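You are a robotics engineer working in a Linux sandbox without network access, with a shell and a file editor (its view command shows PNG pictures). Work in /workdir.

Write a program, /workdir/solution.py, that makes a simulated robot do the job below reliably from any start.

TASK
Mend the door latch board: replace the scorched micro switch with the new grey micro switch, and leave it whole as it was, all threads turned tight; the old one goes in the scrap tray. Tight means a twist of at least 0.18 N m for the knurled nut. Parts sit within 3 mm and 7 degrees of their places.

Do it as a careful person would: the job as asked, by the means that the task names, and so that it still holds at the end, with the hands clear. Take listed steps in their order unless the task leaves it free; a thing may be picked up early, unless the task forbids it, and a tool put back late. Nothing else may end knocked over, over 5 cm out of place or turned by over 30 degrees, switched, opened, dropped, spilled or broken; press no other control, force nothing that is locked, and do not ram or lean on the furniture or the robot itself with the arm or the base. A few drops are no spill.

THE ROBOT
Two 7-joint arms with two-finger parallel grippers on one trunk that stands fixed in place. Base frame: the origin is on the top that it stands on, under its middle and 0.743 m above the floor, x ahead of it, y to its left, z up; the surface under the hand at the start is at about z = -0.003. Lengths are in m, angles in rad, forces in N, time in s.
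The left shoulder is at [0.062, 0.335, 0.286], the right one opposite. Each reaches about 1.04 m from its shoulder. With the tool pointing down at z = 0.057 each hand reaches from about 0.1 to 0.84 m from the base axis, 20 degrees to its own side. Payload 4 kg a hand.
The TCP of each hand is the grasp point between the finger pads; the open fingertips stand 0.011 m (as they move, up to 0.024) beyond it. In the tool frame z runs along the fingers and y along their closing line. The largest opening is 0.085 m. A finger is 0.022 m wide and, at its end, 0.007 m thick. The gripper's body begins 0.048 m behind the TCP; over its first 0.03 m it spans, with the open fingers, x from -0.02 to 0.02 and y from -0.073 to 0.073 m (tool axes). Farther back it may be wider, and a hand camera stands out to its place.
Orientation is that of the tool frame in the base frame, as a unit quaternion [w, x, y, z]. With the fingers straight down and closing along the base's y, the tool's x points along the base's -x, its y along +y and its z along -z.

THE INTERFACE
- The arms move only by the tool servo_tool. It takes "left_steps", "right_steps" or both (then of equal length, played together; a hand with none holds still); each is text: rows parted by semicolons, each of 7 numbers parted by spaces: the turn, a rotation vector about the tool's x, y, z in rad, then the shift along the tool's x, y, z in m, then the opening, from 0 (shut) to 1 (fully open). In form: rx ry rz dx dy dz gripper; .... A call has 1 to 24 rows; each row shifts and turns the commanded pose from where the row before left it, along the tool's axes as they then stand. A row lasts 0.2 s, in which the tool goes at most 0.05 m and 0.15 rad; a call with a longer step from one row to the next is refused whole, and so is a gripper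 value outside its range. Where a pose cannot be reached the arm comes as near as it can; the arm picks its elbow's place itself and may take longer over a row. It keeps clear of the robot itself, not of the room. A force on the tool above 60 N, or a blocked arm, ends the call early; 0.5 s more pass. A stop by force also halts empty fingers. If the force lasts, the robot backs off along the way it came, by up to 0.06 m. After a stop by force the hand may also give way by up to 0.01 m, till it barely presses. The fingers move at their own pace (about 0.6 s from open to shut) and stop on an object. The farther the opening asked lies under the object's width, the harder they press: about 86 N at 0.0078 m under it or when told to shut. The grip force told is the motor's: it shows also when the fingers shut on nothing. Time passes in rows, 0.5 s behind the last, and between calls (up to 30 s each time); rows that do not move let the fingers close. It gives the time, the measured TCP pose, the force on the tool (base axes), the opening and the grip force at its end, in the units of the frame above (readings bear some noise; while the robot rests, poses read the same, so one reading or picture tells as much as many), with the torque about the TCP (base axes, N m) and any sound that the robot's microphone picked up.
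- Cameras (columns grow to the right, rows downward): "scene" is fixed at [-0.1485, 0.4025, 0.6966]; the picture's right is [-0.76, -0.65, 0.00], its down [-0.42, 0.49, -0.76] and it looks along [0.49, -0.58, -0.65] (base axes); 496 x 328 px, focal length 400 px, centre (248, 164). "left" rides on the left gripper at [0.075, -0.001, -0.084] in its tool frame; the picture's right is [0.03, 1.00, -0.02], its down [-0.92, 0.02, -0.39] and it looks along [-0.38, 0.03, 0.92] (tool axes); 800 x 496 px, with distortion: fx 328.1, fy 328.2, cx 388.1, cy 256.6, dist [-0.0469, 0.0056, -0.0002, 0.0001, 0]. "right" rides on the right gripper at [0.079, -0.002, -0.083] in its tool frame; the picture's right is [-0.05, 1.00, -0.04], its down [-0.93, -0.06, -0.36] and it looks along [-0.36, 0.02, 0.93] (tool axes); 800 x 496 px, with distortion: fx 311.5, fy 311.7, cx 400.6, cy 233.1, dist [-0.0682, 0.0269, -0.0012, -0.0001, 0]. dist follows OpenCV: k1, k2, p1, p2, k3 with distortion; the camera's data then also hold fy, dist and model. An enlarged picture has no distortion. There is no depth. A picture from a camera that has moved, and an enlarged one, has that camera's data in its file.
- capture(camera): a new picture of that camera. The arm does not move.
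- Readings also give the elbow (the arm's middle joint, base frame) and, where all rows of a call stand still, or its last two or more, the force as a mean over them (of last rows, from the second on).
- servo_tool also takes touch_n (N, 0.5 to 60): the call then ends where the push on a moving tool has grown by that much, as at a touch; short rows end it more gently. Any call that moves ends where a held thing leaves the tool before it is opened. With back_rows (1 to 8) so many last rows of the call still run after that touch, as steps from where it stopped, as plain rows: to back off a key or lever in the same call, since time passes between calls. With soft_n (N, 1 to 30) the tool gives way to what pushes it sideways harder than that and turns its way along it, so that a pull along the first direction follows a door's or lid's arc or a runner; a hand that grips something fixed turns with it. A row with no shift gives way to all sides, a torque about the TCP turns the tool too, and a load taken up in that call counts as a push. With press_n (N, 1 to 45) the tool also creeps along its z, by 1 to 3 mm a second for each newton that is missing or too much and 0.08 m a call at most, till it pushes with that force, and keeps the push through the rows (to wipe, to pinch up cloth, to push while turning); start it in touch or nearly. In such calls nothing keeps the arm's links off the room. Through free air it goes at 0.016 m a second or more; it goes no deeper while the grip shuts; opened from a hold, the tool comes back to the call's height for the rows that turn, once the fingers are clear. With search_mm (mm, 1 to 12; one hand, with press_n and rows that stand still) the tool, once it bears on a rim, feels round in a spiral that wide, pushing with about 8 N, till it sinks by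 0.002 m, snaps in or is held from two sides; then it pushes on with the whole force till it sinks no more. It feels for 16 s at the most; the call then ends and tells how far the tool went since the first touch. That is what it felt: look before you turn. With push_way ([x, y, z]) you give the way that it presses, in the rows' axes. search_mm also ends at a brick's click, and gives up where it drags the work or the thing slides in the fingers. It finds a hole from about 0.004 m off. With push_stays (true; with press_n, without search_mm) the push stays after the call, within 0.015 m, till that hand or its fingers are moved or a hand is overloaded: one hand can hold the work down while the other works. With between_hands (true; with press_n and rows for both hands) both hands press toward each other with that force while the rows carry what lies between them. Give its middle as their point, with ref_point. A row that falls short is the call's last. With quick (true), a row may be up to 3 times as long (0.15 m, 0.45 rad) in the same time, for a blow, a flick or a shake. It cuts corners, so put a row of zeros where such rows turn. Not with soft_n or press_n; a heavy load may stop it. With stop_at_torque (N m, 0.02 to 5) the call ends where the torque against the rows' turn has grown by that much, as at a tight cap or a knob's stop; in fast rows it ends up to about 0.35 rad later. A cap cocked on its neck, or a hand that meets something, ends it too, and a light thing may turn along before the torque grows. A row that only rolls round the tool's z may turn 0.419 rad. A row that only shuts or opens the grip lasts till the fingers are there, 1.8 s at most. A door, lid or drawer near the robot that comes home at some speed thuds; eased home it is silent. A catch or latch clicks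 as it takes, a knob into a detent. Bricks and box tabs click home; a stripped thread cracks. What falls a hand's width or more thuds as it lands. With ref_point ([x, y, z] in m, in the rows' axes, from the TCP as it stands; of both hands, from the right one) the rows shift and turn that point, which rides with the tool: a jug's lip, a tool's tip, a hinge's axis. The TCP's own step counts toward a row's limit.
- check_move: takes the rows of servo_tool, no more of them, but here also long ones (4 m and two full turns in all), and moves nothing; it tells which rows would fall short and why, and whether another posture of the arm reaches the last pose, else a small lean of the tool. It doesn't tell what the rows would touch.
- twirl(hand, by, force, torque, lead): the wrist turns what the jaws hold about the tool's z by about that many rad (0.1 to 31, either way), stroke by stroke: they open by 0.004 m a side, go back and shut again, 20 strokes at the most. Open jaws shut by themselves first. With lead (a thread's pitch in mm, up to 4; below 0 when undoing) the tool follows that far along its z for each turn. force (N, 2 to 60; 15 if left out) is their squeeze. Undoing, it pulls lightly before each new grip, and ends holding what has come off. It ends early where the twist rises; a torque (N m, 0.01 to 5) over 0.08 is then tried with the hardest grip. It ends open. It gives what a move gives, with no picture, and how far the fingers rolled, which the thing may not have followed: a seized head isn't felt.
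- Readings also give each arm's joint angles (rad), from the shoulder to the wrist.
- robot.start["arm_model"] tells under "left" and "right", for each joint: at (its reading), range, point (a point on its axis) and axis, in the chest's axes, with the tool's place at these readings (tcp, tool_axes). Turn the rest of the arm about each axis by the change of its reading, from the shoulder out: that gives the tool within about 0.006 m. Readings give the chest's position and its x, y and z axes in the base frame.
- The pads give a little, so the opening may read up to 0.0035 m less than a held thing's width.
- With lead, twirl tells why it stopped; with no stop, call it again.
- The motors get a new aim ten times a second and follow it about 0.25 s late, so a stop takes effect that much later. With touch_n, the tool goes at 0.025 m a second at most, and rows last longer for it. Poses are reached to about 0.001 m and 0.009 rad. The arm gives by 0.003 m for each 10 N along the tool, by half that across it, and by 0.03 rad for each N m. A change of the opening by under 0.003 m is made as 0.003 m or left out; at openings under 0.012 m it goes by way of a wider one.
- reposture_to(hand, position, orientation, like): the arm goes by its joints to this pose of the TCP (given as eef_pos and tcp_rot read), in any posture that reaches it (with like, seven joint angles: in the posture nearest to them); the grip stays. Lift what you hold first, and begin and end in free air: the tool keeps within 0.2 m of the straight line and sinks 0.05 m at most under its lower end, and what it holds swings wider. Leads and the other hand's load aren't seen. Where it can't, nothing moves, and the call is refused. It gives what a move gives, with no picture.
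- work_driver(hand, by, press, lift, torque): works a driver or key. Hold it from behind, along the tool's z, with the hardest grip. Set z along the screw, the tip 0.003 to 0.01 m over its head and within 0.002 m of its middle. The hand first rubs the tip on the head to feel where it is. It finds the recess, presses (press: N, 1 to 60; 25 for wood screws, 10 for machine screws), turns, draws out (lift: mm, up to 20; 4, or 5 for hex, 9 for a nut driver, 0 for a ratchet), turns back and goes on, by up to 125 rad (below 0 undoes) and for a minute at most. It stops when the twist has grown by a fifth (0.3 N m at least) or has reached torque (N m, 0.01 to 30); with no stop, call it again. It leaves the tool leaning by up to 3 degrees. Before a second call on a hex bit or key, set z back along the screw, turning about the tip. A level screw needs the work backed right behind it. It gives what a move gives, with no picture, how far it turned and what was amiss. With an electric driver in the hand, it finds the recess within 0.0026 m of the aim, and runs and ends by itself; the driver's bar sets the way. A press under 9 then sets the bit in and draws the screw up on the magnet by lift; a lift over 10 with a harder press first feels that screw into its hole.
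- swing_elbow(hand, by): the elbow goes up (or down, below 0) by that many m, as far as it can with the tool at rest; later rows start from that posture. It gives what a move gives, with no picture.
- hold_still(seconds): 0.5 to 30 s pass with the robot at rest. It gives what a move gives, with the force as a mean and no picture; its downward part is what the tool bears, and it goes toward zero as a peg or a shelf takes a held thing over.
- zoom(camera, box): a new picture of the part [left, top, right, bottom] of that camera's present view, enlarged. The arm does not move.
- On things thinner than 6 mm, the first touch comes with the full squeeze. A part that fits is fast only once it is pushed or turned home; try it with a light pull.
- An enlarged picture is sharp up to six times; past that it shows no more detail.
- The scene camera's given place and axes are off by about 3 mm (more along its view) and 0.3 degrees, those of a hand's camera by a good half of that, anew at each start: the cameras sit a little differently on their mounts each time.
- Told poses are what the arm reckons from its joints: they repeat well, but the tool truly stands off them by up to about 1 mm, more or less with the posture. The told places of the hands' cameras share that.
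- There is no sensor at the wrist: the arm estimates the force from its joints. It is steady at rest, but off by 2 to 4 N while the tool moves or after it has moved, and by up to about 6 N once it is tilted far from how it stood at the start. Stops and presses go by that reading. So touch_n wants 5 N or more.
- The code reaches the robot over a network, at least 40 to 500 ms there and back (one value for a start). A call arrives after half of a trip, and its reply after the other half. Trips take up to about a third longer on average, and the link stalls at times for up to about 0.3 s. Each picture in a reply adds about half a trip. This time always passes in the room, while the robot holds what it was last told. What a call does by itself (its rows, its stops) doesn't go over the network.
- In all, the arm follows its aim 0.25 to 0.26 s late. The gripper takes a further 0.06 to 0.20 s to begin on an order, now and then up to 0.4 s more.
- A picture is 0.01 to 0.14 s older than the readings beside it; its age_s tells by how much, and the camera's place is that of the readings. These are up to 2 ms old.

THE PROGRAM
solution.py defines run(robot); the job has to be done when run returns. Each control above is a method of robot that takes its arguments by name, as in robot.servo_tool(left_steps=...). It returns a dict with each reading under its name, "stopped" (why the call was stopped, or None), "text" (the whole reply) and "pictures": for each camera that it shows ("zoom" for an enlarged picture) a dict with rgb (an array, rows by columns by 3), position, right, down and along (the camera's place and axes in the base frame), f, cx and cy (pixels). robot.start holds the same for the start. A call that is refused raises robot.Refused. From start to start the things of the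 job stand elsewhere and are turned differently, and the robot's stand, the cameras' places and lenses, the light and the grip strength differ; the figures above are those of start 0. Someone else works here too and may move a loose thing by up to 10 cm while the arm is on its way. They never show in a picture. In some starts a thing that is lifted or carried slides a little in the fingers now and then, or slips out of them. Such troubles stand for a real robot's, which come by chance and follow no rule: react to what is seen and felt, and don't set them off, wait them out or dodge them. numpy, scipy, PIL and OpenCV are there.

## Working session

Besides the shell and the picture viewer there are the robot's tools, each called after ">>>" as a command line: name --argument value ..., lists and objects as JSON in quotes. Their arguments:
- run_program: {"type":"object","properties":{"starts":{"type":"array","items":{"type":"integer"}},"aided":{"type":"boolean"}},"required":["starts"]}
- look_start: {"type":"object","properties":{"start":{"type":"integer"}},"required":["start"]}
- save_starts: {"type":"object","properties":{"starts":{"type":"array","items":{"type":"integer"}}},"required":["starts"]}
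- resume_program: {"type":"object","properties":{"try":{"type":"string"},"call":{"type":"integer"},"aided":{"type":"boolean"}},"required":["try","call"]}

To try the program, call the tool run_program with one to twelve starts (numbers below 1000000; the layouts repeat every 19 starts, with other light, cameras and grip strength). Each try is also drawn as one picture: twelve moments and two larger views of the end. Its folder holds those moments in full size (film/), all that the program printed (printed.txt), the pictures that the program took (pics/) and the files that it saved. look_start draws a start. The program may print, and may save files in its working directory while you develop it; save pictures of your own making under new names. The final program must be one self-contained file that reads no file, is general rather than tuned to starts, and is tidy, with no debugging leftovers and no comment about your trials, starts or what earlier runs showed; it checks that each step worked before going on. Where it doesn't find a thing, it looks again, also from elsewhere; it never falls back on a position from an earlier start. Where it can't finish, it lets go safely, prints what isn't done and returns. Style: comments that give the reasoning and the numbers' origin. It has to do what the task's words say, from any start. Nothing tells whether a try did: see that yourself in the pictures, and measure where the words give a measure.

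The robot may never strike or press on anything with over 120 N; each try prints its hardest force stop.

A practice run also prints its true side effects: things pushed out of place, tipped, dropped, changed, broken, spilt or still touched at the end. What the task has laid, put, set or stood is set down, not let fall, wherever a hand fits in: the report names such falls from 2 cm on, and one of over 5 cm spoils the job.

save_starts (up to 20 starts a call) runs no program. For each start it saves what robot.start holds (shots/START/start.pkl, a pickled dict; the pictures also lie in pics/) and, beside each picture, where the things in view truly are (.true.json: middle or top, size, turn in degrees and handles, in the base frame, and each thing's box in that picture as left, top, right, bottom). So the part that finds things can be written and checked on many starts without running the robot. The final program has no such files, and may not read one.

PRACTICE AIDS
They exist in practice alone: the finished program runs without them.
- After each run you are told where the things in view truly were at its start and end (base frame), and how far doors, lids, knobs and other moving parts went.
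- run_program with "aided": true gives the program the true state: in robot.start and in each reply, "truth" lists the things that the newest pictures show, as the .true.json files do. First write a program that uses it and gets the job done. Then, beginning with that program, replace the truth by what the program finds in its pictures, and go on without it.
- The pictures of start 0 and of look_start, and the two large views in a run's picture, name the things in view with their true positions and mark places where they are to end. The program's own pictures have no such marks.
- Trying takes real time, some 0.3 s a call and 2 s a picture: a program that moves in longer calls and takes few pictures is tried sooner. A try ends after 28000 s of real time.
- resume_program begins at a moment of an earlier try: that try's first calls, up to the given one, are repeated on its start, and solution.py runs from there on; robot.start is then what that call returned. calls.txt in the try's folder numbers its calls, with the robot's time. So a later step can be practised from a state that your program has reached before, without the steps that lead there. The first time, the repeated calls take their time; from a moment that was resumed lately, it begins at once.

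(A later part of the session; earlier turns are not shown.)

View /workdir/dev/m.png

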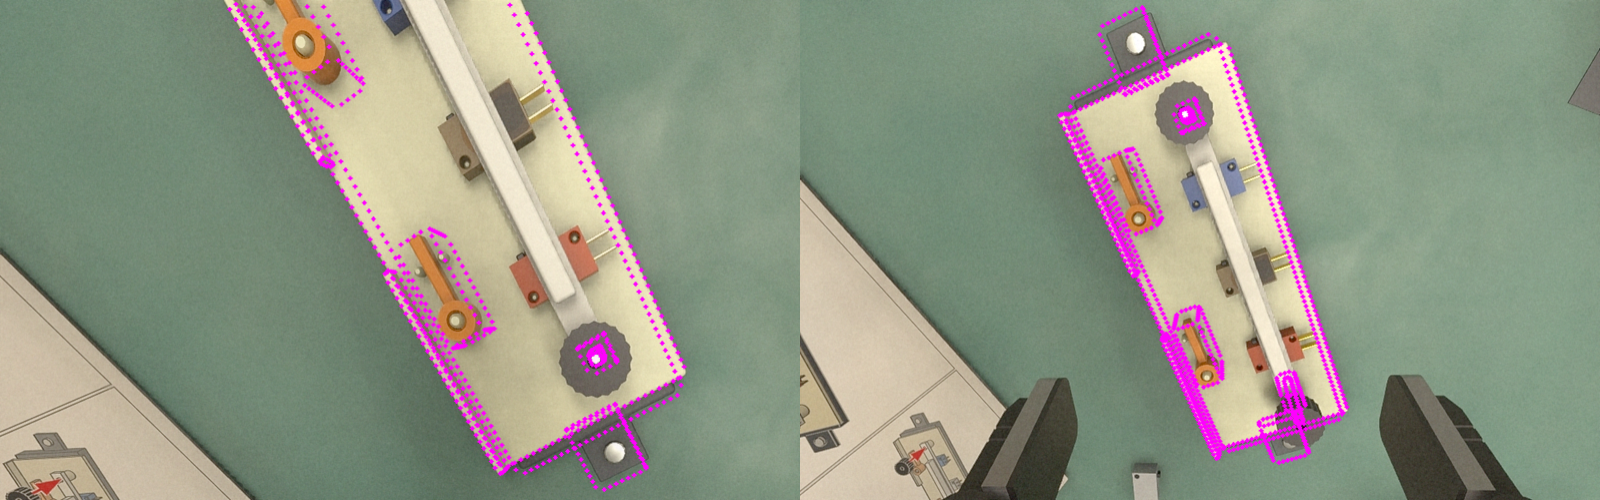

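```bash
cd /workdir && ls && wc -l src/*.py && cat dev/build.py && cat dev/x_drop.py
```

```text
dev
pics
runs
shots
solution.py
src
src_ctx3
src_ctx4
start0
   93 src/a_geom.py
  173 src/b_shape.py
  234 src/c_view.py
   55 src/d_room.py
  314 src/e_hand.py
  174 src/f_parts.py
  313 src/g_job.py
  270 src/h_take.py
  125 src/i_nuts.py
  100 src/j_flow.py
 1851 total
import sys,glob,re
s=''.join(open(f).read() for f in sorted(glob.glob('/workdir/src/*.py')))
if 'final' in sys.argv: s=''.join(l for l in s.splitlines(True) if '#DEV' not in l)
else:
    s+=''.join(open(f).read() for f in sys.argv[1:] if f.endswith('.py'))+open('/workdir/dev/wrap.py').read()
compile(s,'solution.py','exec'); open('/workdir/solution.py','w').write(s); print(s.count('\n'),'lines')


# ---- dev only: simulated slips
_J = {}; _init = Job.__init__
def _init2(self, robot):
    _init(self, robot); _J.update(job=self, rng=np.random.default_rng(int(robot.start['pictures']['left']['f'] * 1000)), n=0)
Job.__init__ = _init2
_follow = Hand.follow
_P = {'keeper': 0.7, 'first': 0.3, 'second': 0.3, 'scorched': 0.5, 'new': 0.5, 'switch': 0}
def _follow2(self, poses):
    job, rng = _J['job'], _J['rng']
    if self is job.hand and job.holds() and len(poses) > 5 and _J['n'] < 5 and rng.random() < _P[job.held.name.split()[0]] and traceback.extract_stack()[-2].name == 'go_over' and poses[-1].p[2] < 0.3:
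        _J['n'] += 1; _P[job.held.name.split()[0]] *= 0.4
        k = int(rng.integers(2, min(len(poses) - 1, 20))); rows = self.rows(poses[:k + 2]); t = list(self.steps(rows[:k]).values())[0]
        self.set_opening(self.width + 0.02); t += '; ' + list(self.steps(rows[k:]).values())[0]
        self.reply = self.robot.servo_tool(left_steps=t); self.aim = self.pose; self.grip(0)
        log('DROPPED', job.held.name, self.pose.p)
        raise Trouble('drop ' + job.held.name)
    _follow(self, poses)
Hand.follow = _follow2
Job.tighten = lambda self, nut: None
```

```bash
cd /workdir && cat src/a_geom.py src/b_shape.py src/c_view.py
```

```text
import collections
import contextlib
import copy
import functools
import itertools

import cv2
import numpy as np
from scipy import ndimage
from scipy.spatial.transform import Rotation

MM = 0.001
X, Y, Z = np.eye(3)


class Trouble(Exception):
    """A step did not work; the text says which."""


class NoWay(Trouble):
    """The hand cannot get there; nothing has moved."""


class Lost(Trouble):
    """A thing is nowhere on the bench."""


# ---------------------------------------------------------------- geometry

def turn(vector):
    return Rotation.from_rotvec(vector).as_matrix()


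def turn_of(matrix):
    return Rotation.from_matrix(matrix).as_rotvec()


def wrap(angle):
    return (angle + np.pi) % (2 * np.pi) - np.pi


def norm(vectors):
    return np.linalg.norm(vectors, axis=-1)


def unit(vectors):
    return vectors / np.maximum(norm(vectors), 1e-12)[..., None]


def heading(vector):
    return float(np.arctan2(vector[1], vector[0]))


def pointing_down(yaw):
    """Tool axes with the fingers down and the camera's side (tool x) toward `yaw`."""
    return turn(yaw * Z) @ np.diag([1.0, -1.0, -1.0])


class Pose:
    """A place p and axes R; `a * b` chains poses and `a(points)` maps points."""

    def __init__(self, p=(0, 0, 0), R=np.eye(3)):
        self.p, self.R = np.array(p, float), np.array(R, float)

    def __call__(self, points):
        return np.asarray(points) @ self.R.T + self.p

    def __mul__(self, other):
        return Pose(self(other.p), self.R @ other.R)

    def inverse(self):
        return Pose(-self.R.T @ self.p, self.R.T)

    def moved(self, shift):
        return Pose(self.p + shift, self.R)

    def turned(self, vector, about=None):
        """Turned by a rotation vector (base axes) about a point, its own place if none."""
        about = self.p if about is None else about
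        return Pose(about + turn(vector) @ (self.p - about), turn(vector) @ self.R)

    def toward(self, other, share):
        return Pose(self.p + share * (other.p - self.p),
                    self.R @ turn(share * turn_of(self.R.T @ other.R)))

    def apart(self, other):
        """Distance and angle to another pose."""
        return float(norm(other.p - self.p)), float(norm(turn_of(self.R.T @ other.R)))

    @property
    def yaw(self):
        return heading(self.R[:, 0])


# ------------------------------------------------------- outlines of parts

class Shape:
    """A part's edges as samples, and the boxes that it fills (they hide edges).

    A sample holds a point, the edge's direction and the normals of the two faces that meet
    there; the edge can be seen when one of them faces the camera. Sizes are given in mm,
    as is `error`, by which the real edges may depart from these.
    """

    def __init__(self, scale=1.0, error=0.25):
        self.unit, self.error = scale * MM, error * MM
        self.samples = np.zeros((0, 4, 3))
        self.boxes = []

    def add(self, points, along, first, second):
        rows = np.broadcast_arrays(np.array(points, float) * self.unit, along, first, second)
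        self.samples = np.concatenate([self.samples, np.stack(rows, axis=1)])
        return self

    def line(self, a, b, first, second, spacing):
        a, b = np.array(a, float), np.array(b, float)
        count = max(3, int(norm(b - a) / spacing))
        shares = np.linspace(0, 1, count + 2)[1:-1, None]      # corners are rounded: skip them
        return self.add(a + shares * (b - a), unit(b - a), first, second)

    def circle(self, centre, radius, face, count=16, hole=False):
        angles = np.arange(count) * 2 * np.pi / count
        out = np.stack([np.cos(angles), np.sin(angles), 0 * angles], axis=1)
        return self.add(centre + radius * out, np.cross(Z, out), face, face if hole else out)

    def solid(self, low, high):
        self.boxes.append((np.array(low) * self.unit, np.array(high) * self.unit))
        return self

    def box(self, low, high, spacing, top_only=False):
        corners, axes = np.array([low, high], float), np.eye(3)
        for along, i, j in itertools.product(range(3), (0, 1), (0, 1)):
            u, v = (along + 1) % 3, (along + 2) % 3
            ends = corners.copy()
            ends[:, u], ends[:, v] = corners[i, u], corners[j, v]
            if not top_only or ends[0, 2] == high[2]:
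                self.line(*ends, (2 * i - 1) * axes[u], (2 * j - 1) * axes[v], spacing)
        return self.solid(low, high)

    def join(self, other, shift):
        self.add(other.samples[:, 0] / self.unit + shift, *other.samples[:, 1:].swapaxes(0, 1))
        for low, high in other.boxes:
            self.solid(low / self.unit + shift, high / self.unit + shift)
        return self

    def facing(self, pose, eye):
        """Points and directions of the samples that the shape itself does not hide."""
        points, along = pose(self.samples[:, 0]), self.samples[:, 1] @ pose.R.T
        toward = np.einsum("nki,ni->nk", self.samples[:, 2:] @ pose.R.T, eye - points)
        shown = (toward.max(1) > 0) & ~self.hides(pose, points, eye, -0.2 * MM)
        return points[shown], along[shown]

    def hides(self, pose, points, eye, margin):
        """Which points lie behind this shape's boxes, grown by `margin`, as seen from `eye`."""
        eye, points = pose.inverse()(eye), pose.inverse()(points)
        rays = points - eye
        rays[np.abs(rays) < 1e-9] = 1e-9
        hidden = np.zeros(points.shape[:-1], bool)
        for low, high in self.boxes:
            a, b = (low - margin - eye) / rays, (high + margin - eye) / rays
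            enter, leave = np.minimum(a, b).max(-1), np.maximum(a, b).min(-1)
            hidden |= (enter < leave) & (enter < 1) & (leave > 0)
        return hidden


# Sizes in mm, measured by fitting these outlines to close pictures, for a board whose keeper bar
# is 180 mm long. All parts of one board share one scale, which is measured anew each time.
# A part's origin is the middle of its underside. The board's lies on the bench midway between
# the studs, with x along the bar and y toward the cam levers.
PLATE_TOP, BAR_FOOT, NUT_FOOT, RIB_TOP, STUD_TOP = 15.8, 26.0, 30.9, 41.1, 41.4
STUD_X, SEAT_PITCH = 81.15, 47.52
NUT_HEIGHT, NUT_RADIUS = 16.0, 12.0


def switch_shape(scale):
    shape = Shape(scale).box((-7.87, -13.83, 0), (7.87, 13.83, 10.1), 1.5)
    for side in (-1, 1):
        shape.circle((5 * side, -11 * side, 10.1), 1.85, Z, 10, hole=True)
        shape.circle((5 * side, -11 * side, 0), 1.85, -Z, 10, hole=True)
    for x in (2.03, -3.88):                                                 # terminals
        shape.box((x - 0.33, -22.6, 2.8), (x + 0.33, -13.83, 7.3), 2)
    return shape.box((7.87, 7.56, 3.1), (9.92, 10.2, 7.1), 2)               # plunger


def nut_shape(scale):
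    shape = Shape(scale, 0.35).circle((0, 0, NUT_HEIGHT), NUT_RADIUS, Z, 61)
    shape.circle((0, 0, NUT_HEIGHT), 2.7, Z, 24, hole=True).circle((0, 0, 4), NUT_RADIUS, -Z, 61)
    shape.circle((0, 0, 0), 2.7, -Z, 24, hole=True).circle((0, 0, 0), 7, -Z, 36)       # its boss
    for x, y in ((8.4, 8.4), (11, 4.6), (4.6, 11)):
        shape.solid((-x, -y, 4), (x, y, NUT_HEIGHT))
    return shape


def bar_shape(scale):
    shape = Shape(scale).box((-90, -5.8, 0), (90, 5.8, 5), 8)
    shape.box((-59, -3.95, 5), (59, 3.95, RIB_TOP - BAR_FOOT), 8, top_only=True)
    for side in (-1, 1):
        shape.circle((side * STUD_X, 0, 5), 3.25, Z, 16, hole=True)
    return shape


def board_shape(scale, seats=(-1, 0, 1), bar=True, nuts=True):
    shape = Shape(scale).line((-103.7, -27.7, 15.3), (103.7, -27.7, 15.3), Z, Z, 4)
    shape.line((-20, 56.1, 15.3), (20, 56.1, 15.3), Z, Z, 4)
    for side in (-1, 1):
        left, right = sorted((20 * side, 103.7 * side))
        shape.line((103.7 * side, -27.7, 15.3), (103.7 * side, 53.5, 15.3), Z, Z, 2)
        shape.box((left, 53.5, 15.3), (right, 56.1, 23.5), 6, top_only=True)
        shape.solid((118 * side - 15, 3, 0), (118 * side + 15, 26, 7))      # the clamps' lugs
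    for seat in seats:
        shape.join(switch_shape(scale), (seat * SEAT_PITCH, 0, PLATE_TOP))
    if bar:
        shape.join(bar_shape(scale), (0, 0, BAR_FOOT))
    for x in (-STUD_X, STUD_X):
        shape.solid((x - 5.5, -5.5, 0), (x + 5.5, 5.5, BAR_FOOT - 1))       # a stud on its pillar
        shape.solid((x - 2, -2, 0), (x + 2, 2, STUD_TOP))
        if nuts:                        # a nut may sit short of tight, so it only hides edges
            shape.solid((x - 12, -12, NUT_FOOT), (x + 12, 12, NUT_FOOT + NUT_HEIGHT + 2))
        else:
            shape.circle((x, 0, STUD_TOP), 1.5, Z, 24, hole=True)
    for x in (-34.5, 59):                                                   # cam levers
        shape.solid((x - 19, 33, 0), (x + 19, 47, 26))
    return shape.solid((-103.7, -27.7, 0), (103.7, 56.1, 15.3)).solid((-110, -24, 0), (110, 52, 12))


def tray_shape():
    shape = Shape(error=2)
    corners = np.array([(-57.5, -47.5, 26.5), (57.5, -47.5, 26.5), (57.5, 47.5, 26.5), (-57.5, 47.5, 26.5)])
    for a, b in zip(corners, np.roll(corners, 1, axis=0)):
        shape.line(a, b, Z, Z, 4).solid(np.minimum(a, b) - [2, 2, 26], np.maximum(a, b) + [2, 2, 0])
    return shape


def pads_shape(width):
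    """The edges of the fully open finger pads that the hand's camera sees (tool axes)."""
    shape = Shape()
    angles = np.linspace(0.2, 1.4, 5)
    cos, sin = np.cos(angles), np.sin(angles)
    for side in (-1, 1):
        inner, outer = side * width / 2, side * (width / 2 + 6.5)
        for a, b, spacing in (((-11, inner, -26.4), (-11, inner, 6), 1.5),
                              ((11, outer, -26.4), (11, outer, 6), 1.5),
                              ((-6, inner, 11), (6, inner, 11), 1),
                              ((10, inner, 8.77), (10, outer, 8.77), 0.7),
                              ((11, inner, -26.4), (11, outer, -26.4), 1),
                              ((-11, inner, -26.4), (-11, inner + 4 * side, -26.4), 0.7)):
            shape.line(a, b, -Z, X, spacing)
        corner = np.stack([-6 - 5 * cos, inner + 0 * cos, 6 + 5 * sin], axis=1)
        shape.add(corner, np.stack([sin, 0 * cos, cos], axis=1), -Z, X)
    return shape


def tip_reach(width):
    """How far the fingertips stand beyond the TCP: they swing on links 57 mm long."""
    return np.sqrt(0.057 ** 2 - (width / 2 - 0.005) ** 2) - 0.0325


def fingers_shape(width):
    """Boxes round the pads, the links and the palm, for what they hide from the camera."""
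    half, tip = width / 2 / MM, tip_reach(width) / MM
    shape = Shape().solid((-22, -75, -80), (22, 75, -46))
    for side in (-1, 1):
        for x, thick, start, end in ((11, 7.5, 38, 0), (9, 16, 45, 9), (14, 34, 80, 36)):
            near, far = sorted((side * half, side * (half + thick)))
            shape.solid((-x, near, tip - start), (x, far, tip - end))
    return shape


# ---------------------------------------------------------------- pictures

# A colour cast shifts all tints alike: in any light, grey lies about this far from the mat's green.
GREY = np.array([0.23, 0.13])


class View:
    """A picture and its camera. A hand's views also know the tool's pose and its fingers."""

    def __init__(self, picture):
        self.rgb = np.asarray(picture["rgb"], np.float32)
        self.size = np.array(self.rgb.shape[1::-1])
        axes = np.column_stack([picture["right"], picture["down"], picture["along"]])
        self.camera = Pose(picture["position"], turn(turn_of(axes)))
        self.focal = np.array([picture["f"], picture.get("fy") or picture["f"]])
        self.centre = np.array([picture["cx"], picture["cy"]]) - 0.5    # told from the corner
        self.distortion = picture.get("dist")
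        self.tool, self.fingers = Pose(), Shape()
        self.blurs = {}

    def project(self, points):
        """Pixels of points; those behind the camera or far to its side land off the picture."""
        local = (points - self.camera.p) @ self.camera.R
        depth = np.maximum(local[..., 2], 1e-6)
        x, y = np.clip(local[..., 0] / depth, -2.2, 2.2), np.clip(local[..., 1] / depth, -2.2, 2.2)
        rr = x * x + y * y
        if self.distortion is not None:
            k1, k2, p1, p2, k3 = self.distortion
            gain = np.where(rr < 4, 1 + rr * (k1 + rr * (k2 + rr * k3)), 2)
            x, y = (x * gain + 2 * p1 * x * y + p2 * (rr + 2 * x * x),
                    y * gain + 2 * p2 * x * y + p1 * (rr + 2 * y * y))
        return np.stack([x, y], axis=-1) * self.focal + self.centre

    def pixel_size(self, point):
        return norm(point - self.camera.p) / self.focal[0]

    def sees(self, points):
        pixels = self.project(points)
        inside = ((pixels > 3) & (pixels < self.size - 4)).all(-1)
        return inside & ~self.fingers.hides(self.tool, points, self.camera.p, 0.5 * MM)

    def read(self, image, points):
        """An image's values where the points appear; zero off the picture."""
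        pixels = np.rint(self.project(points)).astype(int)
        kept = np.clip(pixels, 0, self.size - 1)
        values = image[kept[..., 1], kept[..., 0]]
        values[(kept != pixels).any(-1)] = 0
        return values

    def blurred(self, sigma):
        if sigma not in self.blurs:
            self.blurs[sigma] = cv2.GaussianBlur(self.rgb, (0, 0), sigma)
        return self.blurs[sigma]

    def green(self):
        """The mat's tint in this camera: the greenest large thing right before the robot."""
        bench = lattice(5 * MM, 0.2, 0.3, 0).reshape(-1, 3) + 0.25 * X
        tints = tint(self.read(self.blurred(1), bench[self.sees(bench)]))
        return np.median(tints[np.argsort(tints.sum(1))[:len(tints) // 2]], axis=0)

    def greenish(self):
        """Where the tint is the mat's, give or take less than half of the way to grey."""
        tints, toward = tint(self.blurred(1)) - self.green, unit(GREY)
        greyer, aside = tints @ toward, tints @ [-toward[1], toward[0]]
        return (greyer > -0.2) & (greyer < 0.115) & (abs(aside) < 0.1)

    def mat(self):
        """Where the bench's mat shows; not in the pads, which mirror its green."""
        mat = self.greenish.astype(np.uint8)
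        for low, high in self.fingers.boxes:
            corners = self.project(self.tool(list(itertools.product(*zip(low, high)))))
            cv2.fillConvexPoly(mat, cv2.convexHull(corners.astype(np.int32)), 0)
        return cv2.medianBlur(mat, 5)

    def bare(self):
        """Where nothing stands before the mat. Clear glass shows only by its rim and streaks,
        so whatever a small outline spans does not count as bare."""
        shade = np.log(self.blurred(1).mean(-1) + 4)
        contrast = np.abs(shade - cv2.GaussianBlur(shade, (0, 0), 3))
        inland = cv2.erode(self.mat, np.ones((13, 13)))
        bare = cv2.erode(self.mat, np.ones((3, 3)))
        bare &= 1 - cv2.dilate(inland * (contrast > 0.05), np.ones((5, 5)))
        outlines = cv2.findContours(1 - bare, cv2.RETR_CCOMP, cv2.CHAIN_APPROX_SIMPLE)
        for outline, links in zip(outlines[0], outlines[1][0]):
            extent = max(cv2.boundingRect(outline)[2:])
            if links[3] < 0 and extent < 200:                       # under 12 px it is grain
                cv2.fillConvexPoly(bare, cv2.convexHull(outline), int(extent < 12))
        return bare

    def outline(self, shape, pose):
        """The samples that show here, their normals in the picture, and their share."""
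        points, along = shape.facing(pose, self.camera.p)
        seen = self.sees(points)
        points, along = points[seen], along[seen]
        tangents = unit(self.project(points + 0.1 * MM * along) - self.project(points))
        return points, tangents[:, ::-1] * [1, -1], seen.mean()

    def edges(self, pixels, normals, reach):
        """Offset (px) and strength of the likeliest edge along each normal, within reach."""
        step = 0.5 * 2 ** max(0, int(np.log2(reach / 4)))
        offsets = np.arange(-int(reach / step) - 3, int(reach / step) + 4) * step
        along = normals[:, ::-1] * [-1, 1]
        grid = (pixels[:, None, None] + offsets[:, None, None] * normals[:, None, None]
                + np.arange(-4, 5, 2)[:, None] * step * along[:, None, None])
        grid = grid.astype(np.float32).reshape(len(pixels), -1, 2)
        colours = cv2.remap(self.blurred(2 * step), grid, None, cv2.INTER_LINEAR,
                            borderMode=cv2.BORDER_REPLICATE)
        profile = colours.reshape(len(pixels), len(offsets), -1, 3).mean(2)
        # A step counts against the brightness there, or the dark nut's edges would be lost.
        slope = norm(profile[:, 2:] - profile[:, :-2]) / np.sqrt(profile[:, 1:-1].mean(-1) + 5)
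        before, here, after = slope[:, :-2], slope[:, 1:-1], slope[:, 2:]
        peaks = (here > before) & (here >= after)
        merit = peaks * np.minimum(here, 1.2) * np.exp(-(offsets[2:-2] / reach) ** 2)
        best = np.arange(len(pixels)), merit.argmax(1)
        bend = np.minimum(before - 2 * here + after, -1e-6)
        exact = offsets[2:-2] + peaks * step * (before - after) / (2 * bend)
        return exact[best], np.clip((here * peaks)[best] / 0.6 - 0.35, 0, 1)


def tint(rgb):
    """Log of red and of blue over green: colour without brightness."""
    logs = np.log(np.asarray(rgb) + 4.0)
    return logs[..., [0, 2]] - logs[..., [1]]


def fit(shape, pose, views, reaches, shift, tilt, grow=0.0, axes=np.eye(3)):
    """Draws an outline onto the pictures' edges, looking less far (reaches, mm) each round.

    shift (mm), tilt (rad), both along `axes`, and grow tell how far the pose and the scale
    may be off. Gives the pose, the scale, and the share of the outline that lies on edges.
    """
    spread = np.array([*np.multiply(shift, MM), *tilt, grow])
    total, scale, score = np.zeros(7), 1.0, 0.0
    for reach in reaches:
        slopes, misses, weights, shares = [], [], [], []
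        for view in views:
            points, normals, share = view.outline(shape, pose)
            if len(points) < 10:
                continue
            arms = (points - pose.p) * scale
            pixels = view.project(pose.p + arms)
            grain = max(1.0, shape.error / view.pixel_size(pose.p))
            window = max(2.5, reach * MM / view.pixel_size(pose.p))
            offsets, strengths = view.edges(pixels, normals, window)
            moved = view.project(pose.p + arms[:, None] + 0.1 * MM * np.eye(3)) - pixels[:, None]
            push = np.einsum("nki,ni->nk", moved, normals) / (0.1 * MM * grain)
            slopes.append(np.c_[push @ axes, np.cross(arms, push) @ axes, (arms * push).sum(1)])
            misses.append(offsets / grain)
            weights.append(strengths)
            shares.append(share)
        if not slopes:
            return pose, scale, 0.0
        slopes = np.concatenate(slopes) * spread
        misses, weights = np.concatenate(misses), np.concatenate(weights)
        step = np.zeros(7)
        for limit in np.geomspace(max(np.abs(misses).max(), 1), 1, 8):    # shed stray edges
            trusted = slopes.T * weights / (1 + ((misses - slopes @ step) / limit) ** 2) ** 2
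            step = np.linalg.solve(trusted @ slopes + np.eye(7), trusted @ misses - total)
        total += step
        change = step * spread
        pose = pose.turned(axes @ change[3:6]).moved(axes @ change[:3])
        scale *= 1 + change[6]
        on_edge = np.abs(misses - slopes @ step) < 1.2
        score = float(np.mean(weights * on_edge)) * min(1.0, max(shares) / 0.35)
    return pose, scale, score


def fit_boards(guesses, views, reaches):
    """Fits the whole board from each (pose, scale). Gives the top score and the four best."""
    found = []
    for pose, scale in guesses:
        pose, grown, score = fit(board_shape(scale), pose, views, reaches,
                                 (5, 5, 5 if len(views) > 1 else 2), (0, 0, 0.03), 0.03)
        found.append((score, (pose, scale * grown)))
    found.sort(key=lambda pair: -pair[0])
    return found[0][0] if found else 0.0, [guess for _, guess in found[:4]]


def match(shape, poses, shifts, view, blur):
    """Tries each pose at every shift against the picture's edges, smeared by `blur` (m).
    Gives (merit, shifted pose) for each pose, as starts for `fit`."""
    sigma = max(1, round(blur / view.pixel_size(poses[0].p)))
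    smooth = view.blurred(sigma)
    slopes = np.stack(np.gradient(smooth, axis=(1, 0)), axis=-1)
    slopes *= sigma / np.sqrt(smooth.mean(-1) + 5)[..., None, None]
    found = []
    for pose in poses:
        points, normals, _ = view.outline(shape, pose)
        across = np.einsum("snci,ni->snc", view.read(slopes, points + shifts[:, None]), normals)
        merits = np.sqrt(np.minimum(norm(across), 2)).sum(1) / (len(points) + 20)
        found.append((float(merits.max()), pose.moved(shifts[merits.argmax()])))
    return found


def lattice(step, *halves):
    """Points `step` apart that fill a box with these half sizes."""
    ticks = [np.arange(-round(half / step), round(half / step) + 1) * step for half in halves]
    return np.stack(np.meshgrid(*ticks, indexing="ij"), axis=-1)


def best(pairs):
    return max(pairs, key=lambda pair: pair[0])


Blob = collections.namedtuple("Blob", "centre long short yaw")


def blobs(views, masks, centre, least, feet):
    """Patches at least `least` wide of the level plane round `centre` that no view's mask
    rules out, without the robot's feet."""
    step = 1.5 * MM
    plane = (centre + lattice(step, 0.5, 0.5, 0)[:, :, 0]).astype(np.float32)
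    covered = 1 - np.max([view.read(mask, plane) for view, mask in zip(views, masks)], axis=0)
    for foot in feet:
        covered[norm(plane[..., :2] - foot[:2]) < 0.065] = 0
    disc = cv2.getStructuringElement(cv2.MORPH_ELLIPSE, (int(least / step) | 1,) * 2)
    labels, _ = ndimage.label(cv2.morphologyEx(covered, cv2.MORPH_OPEN, disc))
    found = []
    for label, window in enumerate(ndimage.find_objects(labels), 1):
        points = plane[window][labels[window] == label]
        if not 40 < len(points) < 20000:                            # 1 to 450 square cm
            continue
        middle, sides, degrees = cv2.minAreaRect(points[:, :2] / np.float32(MM))
        yaw = np.radians(degrees + (90 if sides[1] > sides[0] else 0))
        short, long = np.sort(sides) * MM + step
        if any(view.sees(points[::10]).mean() > 0.5 for view in views):
            found.append(Blob(np.array([*np.multiply(middle, MM), centre[2]]), long, short, yaw))
    return found
```

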